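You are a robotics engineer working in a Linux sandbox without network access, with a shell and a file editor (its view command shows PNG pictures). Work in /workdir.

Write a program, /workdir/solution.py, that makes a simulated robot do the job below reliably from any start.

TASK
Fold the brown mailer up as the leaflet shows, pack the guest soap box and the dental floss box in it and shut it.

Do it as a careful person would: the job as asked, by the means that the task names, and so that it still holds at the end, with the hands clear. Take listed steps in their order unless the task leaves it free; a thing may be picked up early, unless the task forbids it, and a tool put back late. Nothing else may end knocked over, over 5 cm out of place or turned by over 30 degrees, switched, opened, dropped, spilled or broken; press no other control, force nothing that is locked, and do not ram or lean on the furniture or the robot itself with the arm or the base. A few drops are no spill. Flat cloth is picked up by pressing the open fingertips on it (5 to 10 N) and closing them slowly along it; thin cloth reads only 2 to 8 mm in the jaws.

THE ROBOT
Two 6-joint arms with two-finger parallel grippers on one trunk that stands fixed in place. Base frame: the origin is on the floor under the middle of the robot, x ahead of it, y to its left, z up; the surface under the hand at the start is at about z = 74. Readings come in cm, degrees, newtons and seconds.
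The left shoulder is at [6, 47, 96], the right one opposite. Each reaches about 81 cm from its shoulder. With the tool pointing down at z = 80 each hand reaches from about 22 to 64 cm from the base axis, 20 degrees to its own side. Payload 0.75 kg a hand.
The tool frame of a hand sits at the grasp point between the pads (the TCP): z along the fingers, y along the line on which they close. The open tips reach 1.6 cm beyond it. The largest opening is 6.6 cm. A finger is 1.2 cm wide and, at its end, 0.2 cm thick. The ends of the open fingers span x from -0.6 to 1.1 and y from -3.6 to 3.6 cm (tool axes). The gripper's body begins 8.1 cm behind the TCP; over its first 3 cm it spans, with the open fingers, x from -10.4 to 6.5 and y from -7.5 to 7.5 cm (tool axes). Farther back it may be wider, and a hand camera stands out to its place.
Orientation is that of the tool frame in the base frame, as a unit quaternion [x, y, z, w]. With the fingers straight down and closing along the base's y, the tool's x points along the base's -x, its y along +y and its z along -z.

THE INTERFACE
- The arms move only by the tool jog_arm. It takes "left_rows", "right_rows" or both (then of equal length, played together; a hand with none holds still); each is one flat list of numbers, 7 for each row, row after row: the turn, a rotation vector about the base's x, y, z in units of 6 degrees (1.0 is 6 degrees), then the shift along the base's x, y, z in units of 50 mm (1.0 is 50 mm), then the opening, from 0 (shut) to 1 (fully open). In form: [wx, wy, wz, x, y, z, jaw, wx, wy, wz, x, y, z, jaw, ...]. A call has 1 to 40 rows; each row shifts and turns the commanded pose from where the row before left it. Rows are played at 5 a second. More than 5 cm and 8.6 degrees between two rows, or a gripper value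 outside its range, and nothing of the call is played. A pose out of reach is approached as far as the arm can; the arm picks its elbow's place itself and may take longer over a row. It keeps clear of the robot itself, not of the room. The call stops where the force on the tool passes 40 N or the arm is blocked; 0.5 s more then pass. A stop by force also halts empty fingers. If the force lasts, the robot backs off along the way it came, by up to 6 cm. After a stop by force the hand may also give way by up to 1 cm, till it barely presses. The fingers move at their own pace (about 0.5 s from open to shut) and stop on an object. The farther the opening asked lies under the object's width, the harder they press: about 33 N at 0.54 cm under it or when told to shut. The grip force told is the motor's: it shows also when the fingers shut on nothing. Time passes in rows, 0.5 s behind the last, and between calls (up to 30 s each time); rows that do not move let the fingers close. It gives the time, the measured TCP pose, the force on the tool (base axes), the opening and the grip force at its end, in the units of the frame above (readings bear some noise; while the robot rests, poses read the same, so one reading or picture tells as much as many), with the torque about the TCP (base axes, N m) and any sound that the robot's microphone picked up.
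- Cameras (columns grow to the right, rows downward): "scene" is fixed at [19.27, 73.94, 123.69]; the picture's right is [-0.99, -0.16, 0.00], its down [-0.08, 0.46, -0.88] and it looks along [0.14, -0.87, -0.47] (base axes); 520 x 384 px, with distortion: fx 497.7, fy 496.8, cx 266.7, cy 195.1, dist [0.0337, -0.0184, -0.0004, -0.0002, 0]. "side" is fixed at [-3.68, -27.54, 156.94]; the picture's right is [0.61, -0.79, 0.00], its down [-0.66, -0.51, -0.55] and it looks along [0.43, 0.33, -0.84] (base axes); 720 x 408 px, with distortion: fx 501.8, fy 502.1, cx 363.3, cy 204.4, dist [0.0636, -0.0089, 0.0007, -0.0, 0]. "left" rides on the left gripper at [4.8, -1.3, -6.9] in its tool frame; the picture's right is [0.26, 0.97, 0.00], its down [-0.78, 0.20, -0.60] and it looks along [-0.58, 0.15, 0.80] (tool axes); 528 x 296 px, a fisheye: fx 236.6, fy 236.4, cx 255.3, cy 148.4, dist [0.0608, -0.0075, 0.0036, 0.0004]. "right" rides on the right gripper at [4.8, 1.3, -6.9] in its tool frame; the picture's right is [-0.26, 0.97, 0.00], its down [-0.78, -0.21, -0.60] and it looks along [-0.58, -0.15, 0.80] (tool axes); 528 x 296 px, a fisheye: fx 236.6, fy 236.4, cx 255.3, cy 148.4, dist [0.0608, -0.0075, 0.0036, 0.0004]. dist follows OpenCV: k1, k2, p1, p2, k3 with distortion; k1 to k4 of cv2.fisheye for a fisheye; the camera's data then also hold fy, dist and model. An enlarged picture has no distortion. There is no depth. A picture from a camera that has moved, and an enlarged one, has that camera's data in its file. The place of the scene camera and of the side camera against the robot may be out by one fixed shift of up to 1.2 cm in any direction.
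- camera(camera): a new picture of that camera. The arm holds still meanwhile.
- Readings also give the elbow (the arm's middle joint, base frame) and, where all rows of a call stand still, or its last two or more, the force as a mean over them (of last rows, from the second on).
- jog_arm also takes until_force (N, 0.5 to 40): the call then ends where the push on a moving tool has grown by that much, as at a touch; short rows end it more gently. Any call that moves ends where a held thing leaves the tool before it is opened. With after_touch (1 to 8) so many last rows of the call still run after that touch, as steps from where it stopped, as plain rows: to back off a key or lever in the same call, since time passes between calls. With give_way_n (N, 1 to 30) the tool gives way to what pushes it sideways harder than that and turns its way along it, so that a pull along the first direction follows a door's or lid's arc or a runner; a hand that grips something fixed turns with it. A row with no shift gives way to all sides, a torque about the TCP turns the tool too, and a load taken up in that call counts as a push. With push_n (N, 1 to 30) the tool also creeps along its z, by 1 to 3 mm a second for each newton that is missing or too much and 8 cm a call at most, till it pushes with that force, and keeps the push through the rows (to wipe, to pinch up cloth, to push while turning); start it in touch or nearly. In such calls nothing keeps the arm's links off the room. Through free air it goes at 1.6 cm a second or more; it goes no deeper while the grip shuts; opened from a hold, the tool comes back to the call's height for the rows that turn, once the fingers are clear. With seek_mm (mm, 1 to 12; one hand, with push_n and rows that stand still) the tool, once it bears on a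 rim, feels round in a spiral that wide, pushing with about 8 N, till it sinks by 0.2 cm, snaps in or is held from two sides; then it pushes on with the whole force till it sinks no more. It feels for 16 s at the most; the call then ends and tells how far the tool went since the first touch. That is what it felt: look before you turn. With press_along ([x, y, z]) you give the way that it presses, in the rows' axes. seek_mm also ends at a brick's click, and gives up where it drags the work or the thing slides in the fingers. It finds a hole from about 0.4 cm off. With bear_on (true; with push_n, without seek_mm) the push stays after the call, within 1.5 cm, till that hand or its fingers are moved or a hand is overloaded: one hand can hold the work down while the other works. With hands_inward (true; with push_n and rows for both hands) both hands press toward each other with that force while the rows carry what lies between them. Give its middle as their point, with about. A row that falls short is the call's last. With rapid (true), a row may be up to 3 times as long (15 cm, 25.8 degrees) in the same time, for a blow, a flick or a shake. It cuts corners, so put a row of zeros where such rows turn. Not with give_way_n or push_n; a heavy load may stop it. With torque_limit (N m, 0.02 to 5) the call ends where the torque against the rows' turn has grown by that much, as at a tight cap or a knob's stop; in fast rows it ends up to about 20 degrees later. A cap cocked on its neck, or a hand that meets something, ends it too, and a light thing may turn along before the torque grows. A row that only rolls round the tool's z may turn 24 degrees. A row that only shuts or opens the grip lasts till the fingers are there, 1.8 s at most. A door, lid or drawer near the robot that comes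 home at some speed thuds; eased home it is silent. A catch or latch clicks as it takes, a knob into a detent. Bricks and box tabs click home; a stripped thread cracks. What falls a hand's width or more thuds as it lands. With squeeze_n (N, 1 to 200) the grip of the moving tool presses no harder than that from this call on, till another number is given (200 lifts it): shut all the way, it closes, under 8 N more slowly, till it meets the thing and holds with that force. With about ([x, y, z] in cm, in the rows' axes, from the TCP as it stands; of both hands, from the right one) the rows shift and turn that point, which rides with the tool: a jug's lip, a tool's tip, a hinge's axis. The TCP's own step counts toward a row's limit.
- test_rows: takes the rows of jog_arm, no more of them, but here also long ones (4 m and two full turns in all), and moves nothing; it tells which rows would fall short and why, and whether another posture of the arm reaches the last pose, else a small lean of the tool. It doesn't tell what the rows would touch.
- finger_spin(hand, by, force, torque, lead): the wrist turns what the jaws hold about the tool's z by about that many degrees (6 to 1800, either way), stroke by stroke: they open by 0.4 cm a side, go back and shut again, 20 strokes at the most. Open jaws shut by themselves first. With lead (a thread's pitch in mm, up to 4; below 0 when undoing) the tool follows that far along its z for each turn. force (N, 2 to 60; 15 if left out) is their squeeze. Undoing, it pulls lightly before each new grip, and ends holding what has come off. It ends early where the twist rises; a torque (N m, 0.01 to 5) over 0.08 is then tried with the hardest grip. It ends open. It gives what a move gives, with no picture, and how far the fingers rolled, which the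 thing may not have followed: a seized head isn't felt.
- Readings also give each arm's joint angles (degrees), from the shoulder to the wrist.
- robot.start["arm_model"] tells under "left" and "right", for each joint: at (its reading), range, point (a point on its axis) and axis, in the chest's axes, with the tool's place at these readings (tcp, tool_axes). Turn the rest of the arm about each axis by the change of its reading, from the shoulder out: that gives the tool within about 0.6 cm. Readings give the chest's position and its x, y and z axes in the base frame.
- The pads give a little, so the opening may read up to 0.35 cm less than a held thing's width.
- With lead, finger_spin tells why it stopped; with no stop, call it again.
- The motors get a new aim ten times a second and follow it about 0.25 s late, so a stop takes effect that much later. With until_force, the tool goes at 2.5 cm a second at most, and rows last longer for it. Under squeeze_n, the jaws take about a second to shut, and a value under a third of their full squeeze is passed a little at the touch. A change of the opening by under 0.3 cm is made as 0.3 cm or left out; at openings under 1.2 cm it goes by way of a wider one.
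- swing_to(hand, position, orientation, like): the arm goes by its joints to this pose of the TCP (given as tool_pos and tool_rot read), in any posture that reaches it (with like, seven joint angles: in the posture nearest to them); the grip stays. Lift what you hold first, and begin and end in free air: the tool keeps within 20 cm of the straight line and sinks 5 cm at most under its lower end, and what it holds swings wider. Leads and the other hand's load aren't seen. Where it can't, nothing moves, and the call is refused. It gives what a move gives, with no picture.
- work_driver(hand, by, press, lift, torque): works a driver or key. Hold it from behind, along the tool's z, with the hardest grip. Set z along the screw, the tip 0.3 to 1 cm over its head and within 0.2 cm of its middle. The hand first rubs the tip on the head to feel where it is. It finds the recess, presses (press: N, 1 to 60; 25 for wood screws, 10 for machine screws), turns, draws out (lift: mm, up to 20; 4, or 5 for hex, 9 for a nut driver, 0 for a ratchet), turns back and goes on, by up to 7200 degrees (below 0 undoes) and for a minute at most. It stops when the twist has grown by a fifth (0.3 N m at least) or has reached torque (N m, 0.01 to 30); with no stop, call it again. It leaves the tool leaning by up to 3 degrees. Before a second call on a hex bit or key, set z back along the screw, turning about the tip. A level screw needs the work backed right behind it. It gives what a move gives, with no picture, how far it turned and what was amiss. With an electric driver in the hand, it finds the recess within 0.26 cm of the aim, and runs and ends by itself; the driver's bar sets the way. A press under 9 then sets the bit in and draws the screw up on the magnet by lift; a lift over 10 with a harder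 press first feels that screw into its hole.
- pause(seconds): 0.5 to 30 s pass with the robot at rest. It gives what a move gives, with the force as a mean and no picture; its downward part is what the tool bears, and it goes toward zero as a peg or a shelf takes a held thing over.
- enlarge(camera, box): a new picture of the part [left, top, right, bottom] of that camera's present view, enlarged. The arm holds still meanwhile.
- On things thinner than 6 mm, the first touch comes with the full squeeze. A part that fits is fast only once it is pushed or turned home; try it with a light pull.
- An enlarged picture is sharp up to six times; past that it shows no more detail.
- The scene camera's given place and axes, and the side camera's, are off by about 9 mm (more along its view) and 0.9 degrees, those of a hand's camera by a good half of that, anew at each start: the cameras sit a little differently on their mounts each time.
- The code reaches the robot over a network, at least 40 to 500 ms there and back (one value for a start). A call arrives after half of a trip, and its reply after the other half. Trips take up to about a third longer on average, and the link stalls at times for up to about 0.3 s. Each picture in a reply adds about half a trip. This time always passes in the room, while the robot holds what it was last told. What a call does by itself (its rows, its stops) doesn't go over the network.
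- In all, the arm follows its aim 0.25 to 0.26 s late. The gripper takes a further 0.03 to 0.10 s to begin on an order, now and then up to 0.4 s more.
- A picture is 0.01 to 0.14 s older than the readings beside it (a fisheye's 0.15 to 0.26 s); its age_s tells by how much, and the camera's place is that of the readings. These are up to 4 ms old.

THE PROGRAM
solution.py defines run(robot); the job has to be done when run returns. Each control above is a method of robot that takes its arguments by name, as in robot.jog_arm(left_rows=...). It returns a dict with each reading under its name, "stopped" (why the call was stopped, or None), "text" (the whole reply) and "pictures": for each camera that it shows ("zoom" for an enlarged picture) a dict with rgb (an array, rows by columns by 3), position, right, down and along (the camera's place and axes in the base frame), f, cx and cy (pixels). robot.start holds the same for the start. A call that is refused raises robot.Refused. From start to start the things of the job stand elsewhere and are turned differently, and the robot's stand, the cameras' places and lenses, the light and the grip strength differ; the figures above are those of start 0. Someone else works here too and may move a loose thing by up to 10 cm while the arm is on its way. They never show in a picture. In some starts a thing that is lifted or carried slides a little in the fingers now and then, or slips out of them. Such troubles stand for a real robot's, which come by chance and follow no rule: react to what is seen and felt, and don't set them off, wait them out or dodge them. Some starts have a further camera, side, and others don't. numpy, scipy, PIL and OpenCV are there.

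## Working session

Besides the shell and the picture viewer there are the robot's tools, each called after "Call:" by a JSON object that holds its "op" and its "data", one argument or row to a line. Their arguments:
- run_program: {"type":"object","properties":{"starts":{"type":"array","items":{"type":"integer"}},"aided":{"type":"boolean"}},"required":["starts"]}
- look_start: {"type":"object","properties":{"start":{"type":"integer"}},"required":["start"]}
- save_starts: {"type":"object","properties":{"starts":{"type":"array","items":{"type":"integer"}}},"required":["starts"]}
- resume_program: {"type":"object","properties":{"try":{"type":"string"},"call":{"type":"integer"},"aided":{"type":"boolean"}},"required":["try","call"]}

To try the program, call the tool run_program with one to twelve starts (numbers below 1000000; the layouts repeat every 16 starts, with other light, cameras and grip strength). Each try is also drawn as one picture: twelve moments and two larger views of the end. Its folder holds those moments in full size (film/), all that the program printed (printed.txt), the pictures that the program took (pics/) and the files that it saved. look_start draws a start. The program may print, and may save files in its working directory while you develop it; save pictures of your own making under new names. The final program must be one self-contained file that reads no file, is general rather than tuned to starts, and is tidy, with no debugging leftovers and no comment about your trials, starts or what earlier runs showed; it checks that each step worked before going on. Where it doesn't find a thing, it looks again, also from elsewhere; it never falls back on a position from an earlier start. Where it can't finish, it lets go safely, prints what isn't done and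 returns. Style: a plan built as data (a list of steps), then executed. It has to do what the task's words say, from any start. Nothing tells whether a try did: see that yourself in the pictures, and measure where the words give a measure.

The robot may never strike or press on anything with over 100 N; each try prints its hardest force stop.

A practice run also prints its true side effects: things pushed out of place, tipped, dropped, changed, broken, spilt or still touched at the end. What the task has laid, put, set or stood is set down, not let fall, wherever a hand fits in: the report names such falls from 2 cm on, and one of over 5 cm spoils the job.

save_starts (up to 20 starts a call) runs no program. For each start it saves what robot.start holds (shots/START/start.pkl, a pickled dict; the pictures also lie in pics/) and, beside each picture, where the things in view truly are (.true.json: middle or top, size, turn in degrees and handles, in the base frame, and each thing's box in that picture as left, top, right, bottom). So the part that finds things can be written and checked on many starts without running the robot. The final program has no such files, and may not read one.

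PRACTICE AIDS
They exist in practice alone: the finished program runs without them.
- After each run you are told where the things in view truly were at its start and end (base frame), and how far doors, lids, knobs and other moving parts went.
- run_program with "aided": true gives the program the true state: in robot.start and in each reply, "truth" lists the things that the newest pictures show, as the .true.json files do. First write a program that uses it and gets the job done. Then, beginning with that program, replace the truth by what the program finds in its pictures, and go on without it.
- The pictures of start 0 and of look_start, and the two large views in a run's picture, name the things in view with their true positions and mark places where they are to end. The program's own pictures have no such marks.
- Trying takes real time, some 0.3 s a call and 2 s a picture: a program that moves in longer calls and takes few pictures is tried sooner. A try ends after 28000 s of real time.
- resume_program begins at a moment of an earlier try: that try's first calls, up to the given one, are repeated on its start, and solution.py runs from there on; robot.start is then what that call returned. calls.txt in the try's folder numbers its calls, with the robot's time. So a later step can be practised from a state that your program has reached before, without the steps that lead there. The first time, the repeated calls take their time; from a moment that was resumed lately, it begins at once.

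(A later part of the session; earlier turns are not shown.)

```bash
cd /workdir && sed -n 310,545p src/d_steps.py
```

```text
            aside = np.min([SIDE[hand] * (y - place[1]) for place in self.places.values()], 0)
            lacking = np.max([ELBOW_ROOM + 3 - aside, 5.5 - self.room, 35 - GRID[..., 0], 0 * y,
                              np.linalg.norm((GRID - shoulder(hand))[..., :2], axis=2) - 52], 0)
            cost = np.linalg.norm(GRID - good.place, axis=2) + 8 * lacking
            self.slide_good(good, GRID[np.unravel_index(cost.argmin(), cost.shape)])
            self.find(name)

    def grip_on(self, hand, good):
        """The better of the two grips across a good with the lean that the hand needs in the mailer."""
        arm, options = self.arms[hand], []
        for heading in (good.heading, good.heading + 180):
            grip = Aim(good.place + 0.75 * UP, rot_z(heading) @ PACKING, FULL_OPEN)
            q = arm.posture([grip])
            body = arm.balls(q, FULL_OPEN)[:6]
            gap = min(clearance(body, self.obstacles()), self.room_at(body).min() * 0.3 + 1)
            options.append((1000 * arm.strain([grip, grip.moved(7 * UP)], q) + 30 * max(1 - gap, 0)
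                            + 2 * max(58 - q[2], 0) + 0.1 * abs(q[5]), heading, grip))
        return min(options)[2]

    def pack(self, name):
        self.let_go()
        self.look()
        good = self.find(name)
        hand = self.nearer_hand(good.place)
        goal = self.mailer.at(0.5, 2.8 * (-np.sign(sum(self.packed.values())) or SIDE[hand]), CARD)
        if not self.is_within(good.place):
            if not self.is_aside(name):
                self.set_aside(name)
            self.carry(hand, self.pick(hand, name), goal)
        elif not self.lies_well(good):
            self.slide_good(good, goal)
        if self.lies_well(self.find(name)):
            self.packed[name] = self.mailer.local(self.goods[name].place)[1]

    def lies_well(self, good):
        """Whether a good lies in the mailer, clear of where the wings and the tuck flap come down."""
        return bool(np.all(np.abs(self.mailer.local(good.corners())[:, :2] - (0.7, 0)) < (4.7, 6.9)))

    def pick(self, hand, name):
        """Comes down on a good, looking again on the way, and grips it gently."""
        arm, good = self.arms[hand], self.goods[name]
        grip = self.grip_on(hand, good)
        self.travel({hand: [grip.moved(7 * UP), grip]})
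        for height in (3, 0):
            self.arms.wait(0.5)
            again = self.eyes.spot(hand, name, good.place)
            if not again or np.linalg.norm(again.place - good.place) > 1.5 or abs(wrap(again.heading - good.heading, 180)) > 15:
                raise Failed(f'the {name} is not where it was')
            grip = grip.moved(again.place - good.place, axes=rot_z(wrap(again.heading - good.heading, 180)) @ grip.axes)
            good = self.goods[name] = again
            self.arms.stroke({hand: [grip.moved(height * UP)]})
            self.arms.settle(hand)
        arm.squeeze = GENTLE_SQUEEZE
        self.arms.stroke({hand: [grip.but(opening=0), grip.but(opening=0, rows=5)]})
        self.check_grip(hand, good)
        return good

    def check_grip(self, hand, good):
        if abs(self.arms[hand].width - good.size[1] + 0.1) > 0.55:
            raise Failed(f'the {good.name} is not between the fingers')

    def carry(self, hand, good, goal):
        """Carries a good low over the table, lifts it over the side wall and sets it down inside."""
        arm, grip = self.arms[hand], self.arms[hand].aim
        held = grip.moved(1.2 * UP, rows=2)
        square, beside, above = (self.aim(hand, point, PACKING, 0, pace=2.5)
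                                 for point in ((-2, 29, 2), (-1, 16.5, 2), (-1, 15.5, 8)))
        twist = to_rotvec(square.axes @ grip.axes.T)[2]
        ways = [[held.toward(square, part).but(axes=rot_z(part * degrees) @ held.axes) for part in np.linspace(0, 1, 7)]
                for degrees in (twist, twist - 360 * np.sign(twist))]
        self.arms.stroke({hand: min(ways, key=lambda way: arm.strain(way, arm.wanted)) + [beside]})
        good.place = vec(*beside.point[:2], TABLE)
        self.check_grip(hand, good)
        self.arms.wait(0.5)
        tips = arm.pose().point
        seen = self.eyes.spot(hand, good.name, tips - 0.75 * UP)
        slid = np.clip((seen.place - tips) @ self.mailer.axes[:, 0], -0.6, 2.5) if seen else 0
        down = Aim(goal + 0.7 * UP - slid * self.mailer.axes[:, 0], above.axes, 0, pace=1.8)
        self.seen = False
        self.arms.stroke({hand: [above, down.moved(7 * UP, pace=2.5), down.moved(2.2 * UP)]})
        good.place = goal
        self.arms.settle(hand)
        self.arms.stroke({hand: [down.but(rows=3), down.but(force=-2 * UP, rows=2)]})
        arm.squeeze = FULL_SQUEEZE
        free = down.but(opening=good.size[1] + 0.9)
        self.arms.stroke({hand: [free, free.but(rows=3), free.moved(2 * UP), self.aim(hand, (-0.5, 1, 12), PACKING, free.opening)]})

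    # -------- folding

    def flick(self, hand, edge, heading, length, angle=50, push=14):
        """Lifts a flap off the table by a fingertip pushed on its edge, and lets it spring back part way."""
        held = self.arms[OTHER[hand]].aim
        touch = self.aim(hand, (*edge, 0.15), pointing(heading, 68, -90), 5.5, 1)
        ahead = unit(touch.axes[:, 2] * (1, 1, 0))

        def braced(path):
            self.arms.stroke({hand: path, OTHER[hand]: [held.but(force=held.force - 0.5 * aim.force * (1, 1, 0), rows=1)
                                                        for aim in path]})

        before = touch.moved(-0.6 * ahead)
        self.follow(hand, [before.moved(3 * UP), before.moved(0.8 * UP)], 1)
        braced([before.but(force=-6 * UP, rows=3), touch.but(force=5 * ahead - 5 * UP, rows=3),
                touch.but(force=push * ahead - 4.5 * UP, rows=5)])
        touch = touch.moved((self.arms[hand].pose(touch.finger).point - touch.point) * (1, 1, 0))
        path = []
        for a in np.linspace(0, angle, 8)[1:]:
            along = ahead * cos(a) - UP * sin(a)
            path.append(touch.moved(length * (ahead - along), force=push * along, pace=0.5))
        braced(path + [path[-1].but(rows=8), path[3], path[3].moved(-1.5 * ahead, force=(0, 0, 0), rows=3)])

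    def flick_ear(self, hand, wall):
        s = WALLS[wall]
        self.hold(OTHER[hand], 'pin', (7.5 * s + 2.75, 4), (90, 60), 5.5)
        self.flick(hand, (7.5 * s, 13.2), 90, 4.7)
        self.mailer[f'{hand} {wall} ear'] = 14

    def raise_wall(self, wall):
        self.let_go()
        self.look()
        s, start, shape = WALLS[wall], max(self.mailer[wall], 0), self.mailer.copy()
        flat = start < 22
        dip, most, rest = (3, 59, 31) if flat else (27, 164, 88)
        place = self.mailer.state[:3]
        goal = place * (1, 1, 0) if flat else self.places['box']

        def at(hand, angle, opening=0, finger=0, down=0, carried=0, **more):
            ear = f'{hand} {wall} ear'
            shape.state[:3] = place + carried * (goal - place)
            shape[wall], shape[ear] = angle, 43 if flat else np.interp(angle, (35, 90, 164), (28, -8, -38))
            point = self.seen_by(hand, ear, s * (HALF_DEPTH + 3.1), EAR_HINGE + 1.8, CARD / 2, shape)
            axes = pointing(90 - s * shape[ear], dip, 0, s * (angle - 90))
            return self.aim(hand, point, axes, opening, finger, -down * UP, shape, **more)

        def fold(hand):
            path = slide_in(at(hand, 0, 3.6, s).backed(5.9), 2.4) if start < 12 else \
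                [at(hand, start, 5).backed(distance) for distance in (8, 5, 2.5, 0)]
            path += [at(hand, start, rows=6), at(hand, start, rows=2)]
            for part in np.linspace(0, 1, 11)[1:]:
                angle = start + part * (most - start)
                path.append(at(hand, angle, down=angle / 40, carried=ramp(part, 0.2, 0.8)))
            return path

        def release(hand):
            free = at(hand, rest, 4, carried=1, rows=3)
            return [at(hand, angle, down=2, carried=1) for angle in np.linspace(most, rest, 5)[1:]] \
                + [free.but(opening=0, rows=4), free, free.backed(6, pace=2.5)]

        self.together(fold, 1)
        self.arms.wait(9)
        self.arms.stroke({hand: release(hand) for hand in SIDE})
        self.mailer = shape

    def fold_ear(self, hand, wall):
        """Pushes an ear far in with one finger, while the other backs the wall from outside."""
        self.hold(OTHER[hand], *INSIDE_PIN)
        s, ear = WALLS[wall], f'{hand} {wall} ear'
        start = min(self.mailer[ear], 60)

        def at(angle, behind=0.15, **more):
            along = np.interp(angle, (0, 60, 140), (3.6, 3.4, 3.9))
            shape = self.mailer.but({wall: 90, ear: angle})
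            point = self.seen_by(hand, ear, s * (HALF_DEPTH + 2.7), EAR_HINGE + along, CARD / 2 - behind, shape)
            span = HALF_DEPTH + CARD / 2 - s * point[0] + np.interp(angle, (100, 122), (1.2, 0.1))
            return self.aim(hand, point, pointing(90 - 3 * s, 25), span * ramp(angle, 30, 75), -s, **{'pace': 0.7, **more})

        path = [at(start, 2).backed(4), at(start, 2, pace=1.5)]
        self.follow(hand, path + [at(angle) for angle in np.linspace(start + 10, 148, 10)], 1)
        self.arms.wait(7)
        self.arms.stroke({hand: [at(122), at(100), at(85), at(75).backed(4, pace=2)]})
        self.mailer[ear] = 84

    def flick_side(self, hand):
        self.hold(OTHER[hand], *INSIDE_PIN)
        self.flick(hand, (0.1, 21), 90, 5.7)
        self.mailer = self.mailer.but({hand + ' outer': 5, hand + ' top': 1, hand + ' inner': 1})

    def raise_side(self, hand):
        """Slides the lower fingertip under a side's lifted edge and stands the side up for a while."""
        self.hold(OTHER[hand], 'clamp')

        def at(v, z, **more):
            return self.aim(hand, (-2.2, v, z), pointing(90, 34, -90), FULL_OPEN, 1, **more)

        arc = [at(HALF_WIDTH + radius * cos(angle) + CARD, radius * sin(angle), pace=1.2)
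               for angle, radius in [(8, 10.2), (18, 9.7), (35, 9.5), (52, 9.5), (70, 9.5), (90, 9.5)]]
        self.follow(hand, slide_in(at(22.2, 0), 2) + arc, 1)
        self.arms.wait(2)
        self.arms.stroke({hand: arc[:1:-1] + [arc[2].backed(4)]})
        self.mailer[hand + ' outer'] = 38

    def over_side(self, hand, v, z, dip=90, lean=26, opening=0, finger=-1, **more):
        """A pose astride a side wall, leaning away from the lid; finger -1 is the inner one."""
        axes = pointing(90, dip, -90) @ rot_y(-lean)
        return self.aim(hand, (-0.8, v, z), axes, opening, finger, **{'pace': 0.8, **more})

    def roll_side(self, hand):
        """Rolls a raised side over the ears and pinches it, so that its tab comes into the slot."""
        self.hold(OTHER[hand], 'clamp')
        names, at = [f'{hand} {name}' for name in ROLL], partial(self.over_side, hand)
        outer, curl = self.mailer[names[0]], self.mailer[names[1]] + self.mailer[names[2]]

        def outside(panel, v, outer, curl=0):
            top = min(0.6 * curl, 88)
            shape = self.mailer.but(dict(zip(names, (outer, top, curl - top))))
            return self.seen_by(hand, f'{hand} {panel}', 0, v, -0.1, shape)[1:]

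        def on(outer, curl, radius, dip=90, lean=26):
            v, z = outside('inner', INNER_HINGE + radius, outer, curl)
            return at(v, z, dip, lean, (np.interp(curl, (20, 90, 130), (12, 10.6, 9.3)) - v) / sin(dip) * (outer > 80))

        def behind(outer):
            return at(*outside('outer', HALF_WIDTH + 4.3, outer), max(outer - 26, 28), np.interp(outer, (70, 90), (5, 12)),
                      FULL_OPEN, 1)

        if outer > 75:
            path = [at(4.5, z, opening=5.5) for z in (9, 7, 2)]
        elif curl > 60:
            path = [behind(outer - 15).backed(7)] + [behind(angle) for angle in np.linspace(outer - 15, 90, 4)] \
                + [at(9, 4.4, dip, lean, opening, 1, force=(0, -push, 0), rows=4)
                   for dip, lean, opening, push in [(66, 16, 6, 3.5), (73, 22, 4.8, 3), (77, 26, 4.1, 1.5)]]
        else:
            path = [on(15, 0, 4, 48, 5).backed(3), on(22, 0, 4, 48, 5), on(40, 5, 4, 48, 5), on(58, 7, 4, 52, 5),
                    on(72, 9, 3.5, 60, 5), on(86, 20, 3, 66, 10), on(90, 45, 2.8, 68, 16), on(90, 68, 2.8, 72, 22),
                    on(90, 90, 2.8, 74), on(90, 110, 2.8, 76)]
        if outer <= 75:
            path += [on(90, 130, 3.4, 80), on(90, 142, 4.4, 86), on(90, 152, 5.2)]
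        pinch = at(8.5, 0.9, finger=0, rows=5)
        if outer <= 84:
            self.secured[hand], self.arms.heard = 0, ''
        self.follow(hand, path + [on(90, 165, 5.3), pinch, pinch], 1)
        self.arms[hand].squeeze = SLIDING_SQUEEZE
        self.arms.stroke({hand: [pinch, pinch.but(force=-14 * UP, rows=7)]})
        self.arms[hand].squeeze = FULL_SQUEEZE
        free = pinch.but(opening=2.4, rows=3)
        self.arms.stroke({hand: [free.but(opening=0.8, force=-6 * UP), free, free.backed(7)]})
        self.mailer = self.mailer.but(dict.fromkeys(names, 90))
```

```bash
cd /workdir && cat src/b_motion.py
```

```text
# ---------------------------------------------------------------- moving the arms

SLACK = vec(0.08, 0.73, 0.46, 0.2, 0.2, 0.2)          # degrees a joint trails its command
GIVE = vec(0.68, 0.21, 0.25, 0.6, 0.3, 1.5)           # degrees a joint gives per N m
ROW_SHIFT, ROW_TURN = 4.95, 8.5
FULL_SQUEEZE, GENTLE_SQUEEZE, SLIDING_SQUEEZE = 200, 10, 6


class Bumped(Failed):
    """A move was stopped by force."""


class Aim:
    """A pose for a hand: where a fingertip (finger +1 or -1) or the point between both (0) is to be.

    force is what the hand is to exert there, pace the cm per row on the way, rows the least rows."""

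    def __init__(self, point, axes, opening, finger=0, force=(0, 0, 0), pace=1.5, rows=1):
        self.point, self.axes, self.opening, self.finger = vec(*point), axes, opening, finger
        self.force, self.pace, self.rows = vec(*force), pace, rows

    def tcp(self):
        return self.point - self.axes @ (TIP + (0, self.finger * self.opening / 2, 0))

    def but(self, **changes):
        return Aim(**{**vars(self), **changes})

    def moved(self, shift, **changes):
        return self.but(point=self.point + shift, **changes)

    def backed(self, distance, **changes):
        """The same pose, drawn back along the fingers."""
        return self.moved(-distance * self.axes[:, 2], **{'force': (0, 0, 0), **changes})

    def by_finger(self, finger):
        return self.moved(self.axes[:, 1] * (finger - self.finger) * self.opening / 2, finger=finger)

    def rows_to(self, goal):
        start = self.by_finger(goal.finger)
        angle = np.linalg.norm(to_rotvec(goal.axes @ self.axes.T))
        return int(np.ceil(max(np.linalg.norm(goal.point - start.point) / goal.pace, angle / 6.5, goal.rows) - 1e-6))

    def toward(self, goal, part):
        start = self.by_finger(goal.finger)
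        return goal.but(axes=from_rotvec(part * to_rotvec(goal.axes @ self.axes.T)) @ self.axes,
                        **{key: (1 - part) * getattr(start, key) + part * getattr(goal, key)
                           for key in ('point', 'opening', 'force')})


def hand_balls(hand, opening):
    """Balls (x, y, z, radius) in the tool frame that cover a hand and its wrist."""
    w = opening / 2
    balls = [(5.4, -1.4 * SIDE[hand], -8.3, 1.8), (-9.8, 0, -11.6, 3.3), (-6, 0, -11.6, 3.3),
             (-0.5, 0, -12, 4.3), (-0.5, 0, -16, 4.3), (0, 0, -20, 4.3)]
    for s in (1, -1):
        balls += [(0.3, s * (w + 0.2), 1.0, 0.8), (0.2, s * (w + 0.6), -0.8, 1.6), (0, s * (w + 1.2), -3.2, 2.5),
                  (0, s * (w + 1.7), -6, 3.0), (-0.2, s * 3.0, -9.2, 2.5), (-0.2, s * 6.0, -9.2, 2.5)]
    return np.array(balls)


class Arm:
    """Turns true poses into rows, allowing for the joints' offsets, slack, sag and give."""

    def __init__(self, hand, reply):
        self.hand = hand
        self.offsets = np.zeros(6)
        self.trim = np.zeros(6)
        self.sense = np.zeros(6)
        self.squeeze = FULL_SQUEEZE
        self.read(reply)
        self.forget_command()

    def read(self, reply):
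        hand = self.hand
        self.tcp = np.array(reply[hand + '_tool_pos'])
        self.tool = Rotation.from_quat(reply[hand + '_tool_rot']).as_matrix()
        self.force = np.array(reply[hand + '_wrist_force'])
        self.width = reply[hand + '_grip_width']
        q = np.delete(reply[hand + '_joint angles'], 2)
        position, tool, axes, places = forward(hand, q)
        slopes = np.vstack([np.radians(np.cross(axes, position - places)).T * 8, axes.T * 0.8, np.eye(6)])
        misfit = np.r_[(self.tcp - position) * 8, to_rotvec(self.tool @ tool.T) * 0.8, np.zeros(6)]
        self.reading = q + np.linalg.lstsq(slopes, misfit, rcond=None)[0]

    @property
    def joints(self):
        return self.reading + self.offsets

    def pose(self, finger=0, q=None):
        """Where the hand truly is, or would be at joint angles q."""
        position, tool = forward(self.hand, self.joints if q is None else q)[:2]
        return Aim(position + tool @ TIP, tool, self.width).by_finger(finger)

    def forget_command(self, q=None):
        """Takes the arm to be commanded to true joint angles q, or to where it stands."""
        self.wanted = self.joints if q is None else q
        self.aim, self.goal = self.pose(q=self.wanted), self.wanted - self.offsets
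        self.trim, self.sense = np.zeros(6), np.zeros(6)
        self.command = self.command_for(self.goal - self.sag(self.goal))

    def command_for(self, q):
        return forward(self.hand, np.clip(q, JOINT_LOW - 1.5, JOINT_HIGH + 1.5))[:2]

    def correct(self, offsets):
        """Takes new joint offsets, without moving."""
        self.wanted = self.wanted + offsets - self.offsets
        self.offsets = offsets
        self.aim = self.pose(q=self.wanted)

    def sag(self, q):
        _, tool, _, places = forward(self.hand, q)
        elbow, wrist = places[2:4] - places[0]
        moment = (0.82 * elbow + 1.25 * wrist + 7.2 * tool[:, 2])[:2] @ unit(wrist[:2]) * 0.0981
        return vec(0, 0.195 * moment, 0, 0, 0, 0)

    def solve(self, aim, like):
        """The joint angles for a pose that lie nearest to like, and how far they are from possible."""
        sets, short = inverse(self.hand, aim.tcp(), aim.axes)
        q = min((like + wrap(q - like) for q in sets), key=lambda q: np.abs(q - like).sum())
        return q, short + np.abs(q - np.clip(q, JOINT_LOW, JOINT_HIGH)).max() / 10

    def strain(self, aims, like):
        """How far from possible it is to go through some poses, beginning with joint angles near like."""
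        q, worst = self.solve(aims[0], like)
        for before, after in zip(aims, aims[1:]):
            for part in (0.33, 0.67, 1):
                q, excess = self.solve(before.toward(after, part), q)
                worst = max(worst, excess)
        return worst

    def posture(self, aims):
        """The joint angles at the first pose from which all the others are best reached in one go."""
        return min(inverse(self.hand, aims[0].tcp(), aims[0].axes)[0], key=lambda q: 1000 * self.strain(aims, q)
                   + np.abs(q - self.wanted).max() + 120 * (q[4] * self.wanted[4] < 0))

    def row(self, q, opening, force):
        """The row that brings the true joint angles to q, pressing with force."""
        position, tool, axes, places = forward(self.hand, q)
        torque = np.cross(axes, position + tool @ TIP - places) @ force / 100
        goal = q - self.offsets + self.trim
        self.sense = np.clip(self.sense + (goal - self.goal) / 0.08, -1, 1)
        self.wanted, self.goal = q, goal
        position, tool = self.command_for(goal + GIVE * torque + SLACK * self.sense - self.sag(q))
        shift, spin = position - self.command[0], to_rotvec(tool @ self.command[1].T)
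        part = 1 / max(1, np.linalg.norm(shift) / ROW_SHIFT, np.linalg.norm(spin) / ROW_TURN)
        self.behind = part < 1
        self.command = (self.command[0] + part * shift, from_rotvec(part * spin) @ self.command[1])
        return [*(part * spin / 6), *(part * shift / 5), np.clip(opening / FULL_OPEN, 0, 1)]

    def balls(self, q, opening):
        position, tool, _, places = forward(self.hand, q)
        balls = hand_balls(self.hand, opening)
        balls[:, :3] = balls[:, :3] @ tool.T + position
        return np.vstack([balls, [(*(places[3] + part * (places[2] - places[3])), 4) for part in (0.2, 0.4, 0.6)]])


def apart(balls, others):
    """For each of some balls, the gap to the nearest of some others."""
    return (np.linalg.norm(balls[:, None, :3] - others[None, :, :3], axis=2) - others[:, 3]).min(1) - balls[:, 3]


def clearance(balls, others):
    """The least gap between some balls and other balls, the table and the robot's own deck."""
    deck = np.hypot(np.maximum(balls[:, 0] - 17.5, 0), np.maximum(balls[:, 2] - 84.5, 0))
    return min(apart(balls, others).min(), (np.minimum(deck, balls[:, 2] - TABLE) - balls[:, 3]).min())


class Arms:
    """Both arms: straight strokes through poses, and free travel that keeps clear of things."""

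    def __init__(self, robot):
        self.robot = robot
        self.arms = {hand: Arm(hand, robot.start) for hand in SIDE}
        self.heard = ''

    def __getitem__(self, hand):
        return self.arms[hand]

    def take(self, reply):
        self.heard += reply['text']
        for arm in self.arms.values():
            arm.read(reply)

    def wait(self, seconds):
        self.take(self.robot.pause(seconds=seconds))

    def anchor(self, hand, q=None):
        """Rows only add to the commanded pose; this sets it outright, by the joints: to q or to where the hand is."""
        arm = self[hand]
        arm.forget_command(q)
        self.take(self.robot.swing_to(hand=hand, position=arm.command[0].tolist(),
                                      orientation=Rotation.from_matrix(arm.command[1]).as_quat().tolist(),
                                      like=np.insert(arm.goal, 2, 0).tolist()))

    def play(self, tracks, **options):
        """Plays, for each hand, a list of (joint angles, opening, force)."""
        done = 0
        while done < max(map(len, tracks.values())) or any(self[hand].behind for hand in tracks):
            rows, count = {hand + '_rows': [] for hand in tracks}, 0
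            while count < 40 and (done + count < max(map(len, tracks.values()))
                                  or any(self[hand].behind for hand in tracks)):
                for hand, track in tracks.items():
                    rows[hand + '_rows'] += map(float, self[hand].row(*track[min(done + count, len(track) - 1)]))
                count += 1
            reply = self.robot.jog_arm(**rows, squeeze_n=min(self[hand].squeeze for hand in tracks), **options)
            self.take(reply)
            if reply['stopped']:
                meant = {hand: (arm.aim, arm.wanted) for hand, arm in self.arms.items()}
                for arm in self.arms.values():
                    arm.forget_command()
                if 'left the tool' not in reply['stopped']:
                    raise Bumped(reply['stopped'])
                count = min(count, int(re.search(r'row (\d+)|$', reply['stopped'])[1] or count))
                for hand, (aim, wanted) in meant.items():
                    self[hand].aim = aim
                    tracks.setdefault(hand, [(wanted, aim.opening, aim.force)])
            elif 'out of reach' in reply['text']:
                if max(map(float, re.findall(r'short by ([\d.]+) cm', reply['text'])), default=9) > 1.5:
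                    for hand in tracks:
                        self.anchor(hand)
                    raise Bumped('a pose was out of reach')
                for hand in tracks:
                    aim = self[hand].aim
                    self.anchor(hand, self[hand].wanted)
                    self[hand].aim = aim
            done += count

    def stroke(self, paths, **options):
        """Moves hands in straight lines through their poses, keeping in step pose by pose."""
        tracks = {hand: [] for hand in paths}
        for index in range(max(map(len, paths.values()))):
            goals = {hand: path[min(index, len(path) - 1)] for hand, path in paths.items()}
            count = max(self[hand].aim.rows_to(goals[hand]) for hand, path in paths.items() if index < len(path))
            for hand, goal in goals.items():
                arm, track = self[hand], tracks[hand]
                for k in range(count):
                    aim = arm.aim.toward(goal, (k + 1) / count)
                    track.append((arm.solve(aim, track[-1][0] if track else arm.wanted)[0], aim.opening, aim.force))
                arm.aim = goal
        self.play(tracks, **options)

    def settle(self, *hands, within=0.15):
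        """Trims hands in free air till they read where they are meant to be."""
        for _ in range(2):
            off = [hand for hand in hands
                   if np.linalg.norm(self[hand].pose(self[hand].aim.finger).point - self[hand].aim.point) > within]
            if not off:
                break
            for hand in off:
                error = self[hand].wanted - self[hand].joints
                self[hand].trim += 0.7 * np.clip(error, -1, 1) * (np.abs(error) > (0.06, 0.06, 0.1, 0.25, 0.15, 0.4))
            self.stroke({hand: [self[hand].aim.but(rows=1)] for hand in off})

    def route(self, hand, goal, opening, obstacles):
        """A joint path from where the hand is to the joint angles goal, bowed as far as it needs to keep clear."""
        arm = self[hand]
        start = arm.wanted
        ends = [forward(hand, q)[3][3] for q in (start, goal)]
        widest = max(opening, arm.aim.opening)
        need = min(2.0, *(clearance(arm.balls(q, widest), obstacles) - 0.3 for q in (start, goal)))

        def joints_at(part, bow):
            wrist = ends[0] + part * (ends[1] - ends[0]) + bow * min(1, 1.6 * sin(180 * part))
            late = np.clip((part - 0.15) / 0.7, 0, 1) if bow.any() else part
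            return np.r_[inverse(hand, wrist + WRIST_TO_TCP * UP, np.eye(3))[0][0][:3],
                         (start + late * (goal - start))[3:]]

        best = None
        for back, out, up in [(0, 0, 0), (0, 0, 4), (0, 4, 4), (0, 0, 9), (0, 8, 8), (4, 4, 14), (0, 14, 14),
                              (6, 10, 22), (0, 20, 24)]:
            bow = vec(-back, SIDE[hand] * out, up)
            gap = min(clearance(arm.balls(joints_at(part, bow), widest), obstacles) for part in np.linspace(0, 1, 25))
            if best is None or gap > best[0]:
                best = (gap, bow)
            if gap >= need:
                break
        parts = np.linspace(0, 1, 41)
        path = [joints_at(part, best[1]) for part in parts]
        poses = [forward(hand, q)[:2] for q in path]
        effort = np.cumsum([0] + [max(np.linalg.norm(b[0] - a[0]) / 4, np.linalg.norm(to_rotvec(b[1] @ a[1].T)) / 7.8,
                                      np.abs(q - p).max() / 12, 1e-6)
                                  for a, b, p, q in zip(poses, poses[1:], path, path[1:])])
        steps = np.linspace(0, effort[-1], int(effort[-1]) + 2)[1:]
        return [joints_at(part, best[1]) for part in np.interp(steps, effort, parts)]

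    def travel(self, paths, obstacles):
        """Takes hands through free air to the first pose of their paths; in turn if they would meet on the way."""
        goals = {hand: self[hand].posture(path) for hand, path in paths.items()}

        def way(hand, other_at):
            near = np.vstack([obstacles, self[OTHER[hand]].balls(other_at, self[OTHER[hand]].aim.opening)])
            return self.route(hand, goals[hand], paths[hand][0].opening, near)

        def gap(legs):
            at, gaps = {hand: self[hand].wanted for hand in SIDE}, [1.5]
            for leg in legs:
                for k in range(max(map(len, leg.values()))):
                    at.update({hand: route[min(k, len(route) - 1)] for hand, route in leg.items()})
                    gaps.append(apart(*(self[hand].balls(at[hand], FULL_OPEN) for hand in SIDE)).min())
            return min(gaps)

        choices = [[{hand: way(hand, goals.get(OTHER[hand], self[OTHER[hand]].wanted)) for hand in paths}]]
        if len(paths) == 2 and gap(choices[0]) < 1.5:
            choices += [[{hand: way(hand, self[OTHER[hand]].wanted)}, {OTHER[hand]: choices[0][0][OTHER[hand]]}]
                        for hand in SIDE]
        for leg in max(choices, key=gap):
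            self.cross(leg, {hand: path[0].opening for hand, path in paths.items()})
        for hand, path in paths.items():
            self[hand].aim = path[0]

    def cross(self, routes, openings):
        """Plays joint paths; where a wrist passes through straight, which rows cannot steer, it goes by its joints."""
        while routes:
            count = min((k for route in routes.values() for k, q in enumerate(route) if abs(q[4]) < 10), default=999)
            for hand in routes:
                self[hand].trim = np.zeros(6)
            if count:
                self.play({hand: [(q, openings[hand], np.zeros(3)) for q in route[:count]] for hand, route in routes.items()})
            routes = {hand: route[count:] for hand, route in routes.items() if route[count:]}
            for hand, route in list(routes.items()):
                if abs(route[0][4]) < 10:
                    past = min([k for k, q in enumerate(route) if abs(q[4]) >= 10] + [len(route) - 1, 4])
                    self.anchor(hand, route[past])
                    routes[hand] = route[past + 1:]
            routes = {hand: route for hand, route in routes.items() if route}
```

```bash
cd /workdir && cat src/c_vision.py
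```

```text
# ---------------------------------------------------------------- seeing

CALIBRATION_DOUBT = np.tile(np.r_[[1.5] * 6, [0.4] * 3, [0.5] * 3], 2)     # per hand: joints, camera place, turn
VIEW_DOUBT = np.r_[[0.06] * 3, [0.2] * 3]
SURE_SHARE = 0.6
CLEAR_SIGHT = vec(-0.38, 0.08, 0.92)                                       # tool axes: just past the fingertips


def depth_inside(outline, points):
    """How far points lie inside a convex outline (below 0 outside)."""
    sides = np.roll(outline, -1, 0) - outline
    normals = np.c_[sides[:, 1], -sides[:, 0]] / np.linalg.norm(sides, axis=1)[:, None]
    return ((outline * normals).sum(1) - points[..., :2] @ normals.T).min(-1)


def blank_edges(gap=0.5):
    """Points along the blank's cut edges: place, outward normal and panel number."""
    found = []
    for number, panel in enumerate(PANELS.values()):
        for a, b in zip(panel['outline'], np.roll(panel['outline'], -1, 0)):
            length, along = np.linalg.norm(b - a), unit(b - a)
            count, out = max(1, int((length - 0.2) / gap)), vec(along[1], -along[0])
            for k in range(count):
                u, v = place = a + along * (length / 2 + (k - (count - 1) / 2) * gap)
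                free = all(depth_inside(p['outline'], place + 0.05 * out) < 0 for p in PANELS.values())
                tab, notch = abs(u) < 1.2 and abs(v) > 20, u < -10 and abs(v) < 1.4
                if free and not tab and not notch:
                    found.append((u, v, *out, number))
    for s in (1, -1):
        found += [(u, s * v, 0, s * out, 0) for u in (-0.6, -0.2, 0.2, 0.6) for v, out in ((8, 1), (8.44, -1))]
        found += [(out * 1.07, s * 8.22, -out, 0, 0) for out in (1, -1)]
    found = np.array(found)
    return np.c_[found[:, :2], np.full(len(found), CARD / 2)], np.c_[found[:, 2:4], 0 * found[:, 0]], \
        found[:, 4].astype(int)


def carried_by(crease, panel):
    return panel is not None and (panel == crease or carried_by(crease, PANELS[panel]['parent']))


EDGE_PLACE, EDGE_OUT, EDGE_PANEL = blank_edges()
EDGE_CARRIED = np.array([[carried_by(crease, panel) for crease in CREASES] for panel in PANELS])[EDGE_PANEL]


def sample(image, pixels):
    pixels = pixels.astype(np.float32).reshape(len(pixels), -1, 2)
    return cv2.remap(image, pixels[..., 0], pixels[..., 1], cv2.INTER_LINEAR, borderMode=cv2.BORDER_CONSTANT)


def ramp(values, low, high):
    return np.clip((values - low) / (high - low), 0, 1)


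class View:
    """A picture, where it was taken from, and what its colours say."""

    def __init__(self, picture, hand=None, reading=None):
        self.picture, self.hand, self.reading = picture, hand, reading
        self.place = vec(*picture['position'])
        left, _, right = np.linalg.svd(np.stack([picture[key] for key in ('right', 'down', 'along')], 1))
        self.axes = left @ right
        self.nudge = np.zeros(6)
        if hand:
            tcp, tool = forward(hand, reading)[:2]
            self.mount = ((self.place - tcp) @ tool, tool.T @ self.axes)
        red, green, blue = np.moveaxis(cv2.GaussianBlur(picture['rgb'].astype(np.float32), (0, 0), 0.8) + 4, 2, 0)
        self.warmth, self.yellowness, self.light = np.log(red / green), np.log(green / blue), np.log(red + 15)
        self.card = ramp(self.warmth, -0.08, 0.1) * ramp(self.warmth + self.yellowness, 0.22, 0.38) \
            * ramp(self.yellowness, 0.1, 0.2)
        self.tint = {'guest soap box': ramp(self.warmth - self.yellowness, 0.04, 0.14) * ramp(self.warmth, 0.05, 0.13),
                     'dental floss box': ramp(-self.warmth - self.yellowness, 0.12, 0.24) * ramp(-self.yellowness, -0.05, 0.02)}
        self.table = ramp(self.yellowness - self.warmth, 0.14, 0.26) * ramp(-self.warmth, -0.03, 0.04) \
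            * ramp(self.yellowness, 0, 0.09)
        grey = cv2.blur(np.abs(red - green) + np.abs(green - blue), (3, 3)) < 0.22 * green + 2
        robot = cv2.morphologyEx((grey & (green < 95)).astype(np.uint8), cv2.MORPH_OPEN, np.ones((7, 7)))
        self.open = cv2.erode(1 - robot, np.ones((7, 7)), borderValue=0).astype(np.float32)
        self.evidence = cv2.resize((2 * self.card + sum(self.tint.values()) - 1) * self.open, None, fx=1 / 3, fy=1 / 3,
                                   interpolation=cv2.INTER_AREA)

    def locate(self, calibration):
        """Places a hand's camera by the arm's joint offsets and the camera's own."""
        tcp, self.tool, self.joint_axes, self.joint_places = forward(self.hand, self.reading + calibration[:6])
        own = calibration[6:] + self.nudge
        self.place = tcp + self.tool @ (self.mount[0] + own[:3])
        self.axes = self.tool @ from_rotvec(own[3:]) @ self.mount[1]

    def project(self, points):
        picture = self.picture
        x, y, z = np.moveaxis((points - self.place) @ self.axes, -1, 0)
        if picture.get('model') == 'fisheye':
            radius = np.hypot(x, y) + 1e-9
            angle = np.arctan2(radius, z)
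            scale = angle * np.polyval([*picture['dist'][::-1], 1], angle ** 2) / radius
        else:
            z = np.maximum(z, 0.01)
            k1, k2 = picture.get('dist', (0, 0))[:2]
            scale = np.polyval([k2, k1, 1], np.minimum((x * x + y * y) / z ** 2, 1.5)) / z
        return np.stack([picture['f'] * x * scale + picture['cx'],
                         picture.get('fy', picture['f']) * y * scale + picture['cy']], -1)


class Edges:
    """The mailer's cut edges as one view should show them."""

    def __init__(self, view, frames):
        axes, shifts = (np.array(part) for part in zip(*frames.values()))
        own = axes[EDGE_PANEL]
        middle = np.einsum('nij,nj->ni', own, EDGE_PLACE) + shifts[EDGE_PANEL]
        out = np.einsum('nij,nj->ni', own, EDGE_OUT)
        face = own[:, :, 2] * np.sign(((view.place - middle) * own[:, :, 2]).sum(1))[:, None]
        points = middle + face * CARD / 2
        distance = np.linalg.norm(points - view.place, axis=1)
        rays = (points - view.place) / distance[:, None]
        hidden, backed = np.zeros((2, len(points)), bool)
        for number, panel in enumerate(PANELS.values()):
            eye, local = (view.place - shifts[number]) @ axes[number], rays @ axes[number]
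            reach = (CARD / 2 - eye[2]) / (local[:, 2] + 1e-9)
            within = depth_inside(panel['outline'], eye + local * reach[:, None])
            met = (within > -0.25) & (reach > 0) & (EDGE_PANEL != number)
            hidden |= met & (reach < distance - 0.1)
            backed |= met
        pixels = view.project(points)
        self.index = np.nonzero(~hidden & (sample(view.open, pixels)[:, 0] > 0.5) & ((rays * face).sum(1) < -0.12))[0]
        self.points, self.pixels, self.backed, out, face = (
            part[self.index] for part in (points, pixels, backed, out, face))
        slopes = np.stack([(view.project(self.points + 0.01 * e) - self.pixels) / 0.01 for e in np.eye(3)], -1)
        along = np.einsum('nij,nj->ni', slopes, np.cross(out, face))
        self.along = along / np.linalg.norm(along, axis=1)[:, None]
        across = self.along[:, ::-1] * (1, -1)
        self.across = across * np.sign(np.einsum('ni,nij,nj->n', across, slopes, out))[:, None]
        self.pull = np.einsum('ni,nij->nj', self.across, slopes)
        self.cut_shows = -(self.pull * face).sum(1) * CARD > 0.8
        self.view, self.frames = view, frames

    def strength(self, reach, roughly=False):
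        """How much each place across each edge looks like that edge, in steps of a pixel."""
        steps = np.arange(-reach - 5, reach + 6)
        pixels = self.pixels[:, None] + self.across[:, None] * steps[None, :, None]
        light, card, free = (sum(sample(image, pixels + k * self.along[:, None]) for k in (-1.5, 0, 1.5)) / 3
                             for image in (self.view.light, self.view.card, self.view.open))

        def at(values, offset):
            return values[:, 5 + offset:len(steps) - 5 + offset]

        darker = (at(light, -1) - at(light, 1)) / 0.25
        shade = np.abs(darker) if roughly else np.where(self.cut_shows[:, None], np.maximum(darker, 0), np.abs(darker) * 0.7)
        colour = np.maximum(at(card, -1) - at(card, 1), 0) * 1.5
        outline = np.where(self.backed[:, None], 1, 1 - 0.75 * at(card, 5))
        return (shade + colour) * outline * at(card, -3) * np.minimum(at(free, -2), at(free, 2))

    def support(self):
        """Points for the edges that are seen less points for those that are not; each spot counts once."""
        if not len(self.index):
            return 0
        gaps = np.linalg.norm(self.pixels[:, None] - self.pixels, axis=2)
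        return ((1.5 * np.tanh(1.3 * self.strength(3, True).max(1)) - 0.6) / ramp(gaps, 4, 1).sum(1)).sum()

    def misfit(self, doubt):
        """How many pixels farther out each edge is seen, looking as far as its doubt asks, and how clearly."""
        reach = int(min(2.5 * doubt.max(), 45)) + 2
        strength, steps = self.strength(reach), np.arange(-reach, reach + 1)
        before, here, after = strength[:, :-2], strength[:, 1:-1], strength[:, 2:]
        liking = np.tanh(here) * (here >= before) * (here > after) * (here > 0.35) \
            * np.exp(-0.5 * (steps[1:-1] / (1.5 * doubt[:, None])) ** 2)
        best = (np.arange(len(here)), liking.argmax(1))
        bend = np.minimum(before[best] - 2 * here[best] + after[best], -1e-6)
        return steps[1:-1][best[1]] + 0.5 * (before[best] - after[best]) / bend * (liking[best] > 0), \
            np.tanh(here[best]) * (liking[best] > 0.05)

    def swing(self, axes, places):
        """Pixels that each edge moves outward per degree about each of some axes."""
        return np.radians(np.cross(self.points, self.pull) @ axes.T - self.pull @ np.cross(axes, places).T)

    def by_mailer(self):
        axes = np.array([UP] + [self.frames[name][0] @ PANELS[name]['axis'] for name in CREASES])
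        places = np.array([own @ PANELS[name]['pivot'] + shift for name, (own, shift) in self.frames.items()])
        swing = self.swing(axes, places)
        return np.c_[self.pull[:, :2], swing[:, 0], swing[:, 1:] * EDGE_CARRIED[self.index]]

    def by_calibration(self):
        view = self.view
        return -np.c_[self.swing(view.joint_axes, view.joint_places), self.pull @ view.tool,
                      self.swing(view.tool.T, np.tile(view.place, (3, 1)))]


def hand_slice(hand, first=0):
    return slice(first, first + 12) if hand == 'left' else slice(first + 12, first + 24)


def fit_mailer(views, guess, doubt, calibration, calibration_doubt=1e-3):
    """Fits the mailer (and the calibration, if in doubt) to the edges in some views.

    Returns the mailer, the calibration, and the share of the edges that are seen where they should be."""
    size = len(guess.state)
    prior = np.r_[guess.state, calibration, np.zeros(6 * len(views))]
    spread = np.r_[doubt, np.broadcast_to(calibration_doubt, 24), np.tile(VIEW_DOUBT, len(views))]
    values, mailer = prior.copy(), guess.copy()
    for width in (1, 1, 0.7, 0.5, 0.35, 0.25, 0.15, 0.08, 0.04, 0.02):
        normal, pull, agree = np.diag(spread ** -2.), (prior - values) / spread ** 2, []
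        mailer.state = values[:size].copy()
        frames, seen = mailer.frames(), []
        for k, view in enumerate(views):
            own = slice(size + 24 + 6 * k, size + 30 + 6 * k)
            view.nudge = values[own].copy()
            view.locate(values[hand_slice(view.hand, size)])
            edges = Edges(view, frames)
            if len(edges.index):
                slopes = np.zeros((len(edges.index), len(values)))
                slopes[:, :size] = edges.by_mailer()
                slopes[:, hand_slice(view.hand, size)] = edges.by_calibration()
                slopes[:, own] = slopes[:, hand_slice(view.hand, size)][:, 6:]
                leeway = np.minimum(width * np.linalg.norm(slopes * spread, axis=1), 18) + 1
                seen.append((slopes, leeway, *edges.misfit(leeway)))
        if not seen:
            return guess, calibration, 0.0
        slopes, leeway, misfit, clear = map(np.concatenate, zip(*seen))
        step = np.zeros(len(values))
        for scale in (2, 1.2, 0.8, 0.8):
            weights = clear / (0.4 * leeway + 0.6) ** 2 / (1 + ((misfit - slopes @ step) / (scale * leeway)) ** 2) ** 2
            step = np.linalg.solve(normal + slopes.T @ (slopes * weights[:, None]), pull + slopes.T @ (weights * misfit))
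        values += step
    mailer.state = values[:size].copy()
    return mailer, values[size:size + 24], np.mean((clear > 0) & (np.abs(misfit) < 1.5))


GRID = np.stack(np.meshgrid(np.arange(0., 95), np.arange(-75., 76), TABLE, indexing='ij'), -1)[:, :, 0]


def from_above(views, image_of, height=CARD):
    """A map of the table, one cell a centimetre: the mean of what the views show at each place."""
    votes = np.array([[sample(image, view.project(GRID + height * UP)) for image in (image_of(view) * view.open, view.open)]
                      for view in views]).sum(0)
    return votes[0] / np.maximum(votes[1], 1)


def search_blank(views):
    """The place of the flat blank that best explains where the views show card, and how well (up to 1)."""
    evidence = cv2.copyMakeBorder(from_above(views, lambda view: 2 * view.card - 1), 32, 32, 32, 32, cv2.BORDER_CONSTANT)
    best = (-1, None)
    for heading in range(-180, 180, 4):
        shape = np.zeros((65, 65), np.float32)
        for panel in PANELS.values():
            outline = panel['outline'] @ rot_z(heading)[:2, :2].T + 32
            cv2.fillConvexPoly(shape, np.round(outline[:, ::-1] * 16).astype(np.int32), 1, shift=4)
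        pattern = 2 * shape - cv2.dilate(shape, np.ones((7, 7)))
        _, score, _, (column, row) = cv2.minMaxLoc(cv2.matchTemplate(evidence, pattern, cv2.TM_CCORR))
        if score / np.abs(pattern).sum() > best[0]:
            best = (score / np.abs(pattern).sum(), Mailer(*GRID[row, column, :2], heading))
    return best[::-1]


def room_on_table(views, blank, goods):
    """For each cell of the map, how far it lies from the table's edge and from things that stand there."""
    free = (from_above(views, lambda view: view.table) > 0.6).astype(np.uint8)
    taken = [np.array([blank.at(u, v, 0) for u, v in panel['outline']]) for panel in PANELS.values()]
    for outline in taken + [good.place + corners((-4, 4), (-4, 4), (0,)) for good in goods]:
        cells = cv2.convexHull(np.round((outline - GRID[0, 0])[:, 1::-1]).astype(np.int32))
        cv2.fillConvexPoly(free, cells, 1)
    free = cv2.morphologyEx(free, cv2.MORPH_CLOSE, cv2.getStructuringElement(cv2.MORPH_ELLIPSE, (7, 7)))
    return cv2.distanceTransform(free, cv2.DIST_L2, 5) - cv2.distanceTransform(1 - free, cv2.DIST_L2, 5)


def search_good(views, name):
    """Roughly where some views show a good: a patch of its colour with table or card all round it."""
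    own = cv2.blur(from_above(views, lambda view: view.tint[name], 1.4), (3, 3))
    ground = from_above(views, lambda view: np.maximum(view.table, view.card), 1.4)
    around = (cv2.blur(ground, (15, 15)) * 225 - cv2.blur(ground, (9, 9)) * 81) / 144
    _, score, _, (column, row) = cv2.minMaxLoc(cv2.blur(own, (3, 3)) * ramp(around, 0.2, 0.6))
    return GRID[row, column] if score > 0.12 else None


def fit_good(view, name, place):
    """Fits a good's outline to one view. Returns the good and how much of that outline is filled."""
    centre = place + GOODS[name][2] / 2 * UP
    window = view.project(centre + corners((-6.5, 6.5), (-6.5, 6.5), (0,)))
    (left, top), (right, bottom) = np.clip([window.min(0), window.max(0)], 0, view.card.shape[::-1]).astype(int)
    gap = max(1, (right - left) // 90)
    part = np.s_[top:bottom:gap, left:right:gap]
    if view.tint[name][part].sum() < 20:
        return Good(name, place, 0), 0.0
    pixels = np.stack(np.mgrid[part][::-1], -1).astype(float)
    others = np.maximum.reduce([view.table[part], view.card[part]] + [view.tint[key][part] for key in GOODS if key != name])
    pale = ramp(view.light[part], 4.6, 4.9)
    evidence = np.maximum(view.tint[name][part], pale * (1 - others)) - others

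    def outline(values):
        seen = view.project(Good(name, (*values[:2], place[2]), 20 * values[2]).corners())
        return ramp(depth_inside(cv2.convexHull(seen.astype(np.float32))[:, 0].astype(float), pixels), -gap, gap)

    def refined(values, reach, rounds):
        return minimize(lambda v: -(outline(v) * evidence).sum(), values, method='Nelder-Mead',
                        options=dict(initial_simplex=values + reach * np.eye(4, 3), maxfev=rounds))

    best = min((refined(vec(*place[:2], heading / 20), 1, 40) for heading in (0, 45, 90, 135)), key=lambda fit: fit.fun)
    values = refined(best.x, 0.3, 50).x
    return Good(name, (*values[:2], place[2]), 20 * values[2]), \
        (outline(values) * evidence).sum() / max(outline(values).sum(), 1)


def rim(outline, count=36):
    """Points round an outline, its corners among them."""
    steps = np.minimum(np.arange(count) / (count // len(outline)), len(outline))
    return [np.interp(steps, range(len(outline) + 1), [*column, column[0]]) for column in outline.T]


RIMS = np.array([rim(panel['outline']) for panel in PANELS.values()])


def coverage(views, frames):
    """The card less the other things (cm2) that the views show inside the mailer's outline."""
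    axes, shifts = (np.array(part) for part in zip(*frames.values()))
    rims, total = np.einsum('pij,pjn->pni', axes[:, :, :2], RIMS) + shifts[:, None], 0
    for view in views:
        mask = np.zeros(view.evidence.shape, np.uint8)
        for ring in np.clip((view.project(rims) - 1) / 3 * 16, -9999, 9999).astype(np.int32):
            cv2.fillPoly(mask, [ring], 1, shift=4)
        total += view.evidence[mask > 0].sum() / 9
    return total


def likeness(views, mailer):
    """How well a shape of the mailer explains some views, by its outline and its edges."""
    frames = mailer.frames()
    return coverage(views, frames) + sum(Edges(view, frames).support() for view in views)


def other_shapes(mailer, part):
    """The mailer with one part folded in all the ways it can be; a side is three creases."""
    if part in SIDE:
        names = [f'{part} {name}' for name in ('outer', 'top', 'inner')]
        settings = [(outer, share * curl, (1 - share) * curl) for outer in range(0, 91, 6)
                    for curl, share in zip(range(0, 181, 12), np.linspace(0.3, 0.5, 16)) if outer < 70 or curl > 130]
    else:
        names, settings = [part], np.arange(0, 131, 4 if 'ear' in part or 'wing' in part else 2.5)[:, None]
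    return [mailer.but(dict(zip(names, setting))) for setting in settings]


def other_place(views, mailer):
    """The mailer moved to where its outline covers the most card."""
    def moved(step):
        twin = mailer.copy()
        twin.state[:3] += step * (1, 1, 5)
        return twin

    def misfit(step):
        return -coverage(views, moved(step).frames())

    starts = sorted(corners(range(-12, 13, 4), range(-12, 13, 4), range(-8, 9, 4)), key=misfit)[:4]
    return moved(min((minimize(misfit, start, method='Nelder-Mead',
                               options=dict(initial_simplex=start + 2 * np.eye(4, 3), maxfev=60)) for start in starts),
                     key=lambda fit: fit.fun).x)


def doubts(place, heading, creases):
    return np.r_[place, place, heading, np.full(len(CREASES), creases)]


class Eyes:
    """The hand cameras, and what has been learnt about them and the arms."""

    def __init__(self, robot, arms):
        self.robot, self.arms = robot, arms
        self.calibration = np.zeros(24)

    def view(self, hand):
        view = View(self.robot.camera(camera=hand)['pictures'][hand], hand, self.arms[hand].reading)
        view.locate(self.calibration[hand_slice(hand)])
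        return view

    def calibrate(self, views, guess):
        mailer, self.calibration, share = fit_mailer(views, guess, doubts(1.5, 4, 0.01), np.zeros(24), CALIBRATION_DOUBT)
        for hand in SIDE:
            self.arms[hand].correct(self.calibration[hand_slice(hand)][:6])
        return mailer, share

    def spot(self, hand, name, near=None):
        """A good as a hand's camera sees it now, near a place or anywhere on the table; None if it does not."""
        view = self.view(hand)
        place = search_good([view], name) if near is None else near
        if place is not None:
            good, filled = fit_good(view, name, place)
            if filled > 0.6 and sample(view.open, view.project(good.corners())).mean() > 0.45:
                return good
        return None

    def track(self, views, guess, unsure=(), hidden=()):
        """The mailer as it is seen, given how it is expected, which parts may be otherwise and which do not show."""
        doubt = doubts(0.6, 3, [0.3 if crease in hidden else 4 for crease in CREASES])

        def fitted(start):
            mailer, _, share = fit_mailer(views, start, doubt, self.calibration)
            return likeness(views, mailer), share, mailer

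        def better(best, start):
            if np.all(np.abs(start.state - best[2].state) < doubts(0.3, 2, 5)):
                return best
            rival = fitted(start)
            return rival if rival[0] > best[0] + 4 else best

        best = fitted(guess)
        for _ in range(3):
            before = best
            for part in unsure:
                best = better(best, max(other_shapes(best[2], part), key=lambda shape: likeness(views, shape)))
            if best[1] < SURE_SHARE:
                best = better(best, other_place(views, best[2]))
                best = better(best, other_place(views, guess))
            if best is before:
                break
        return best[2], best[1]
```

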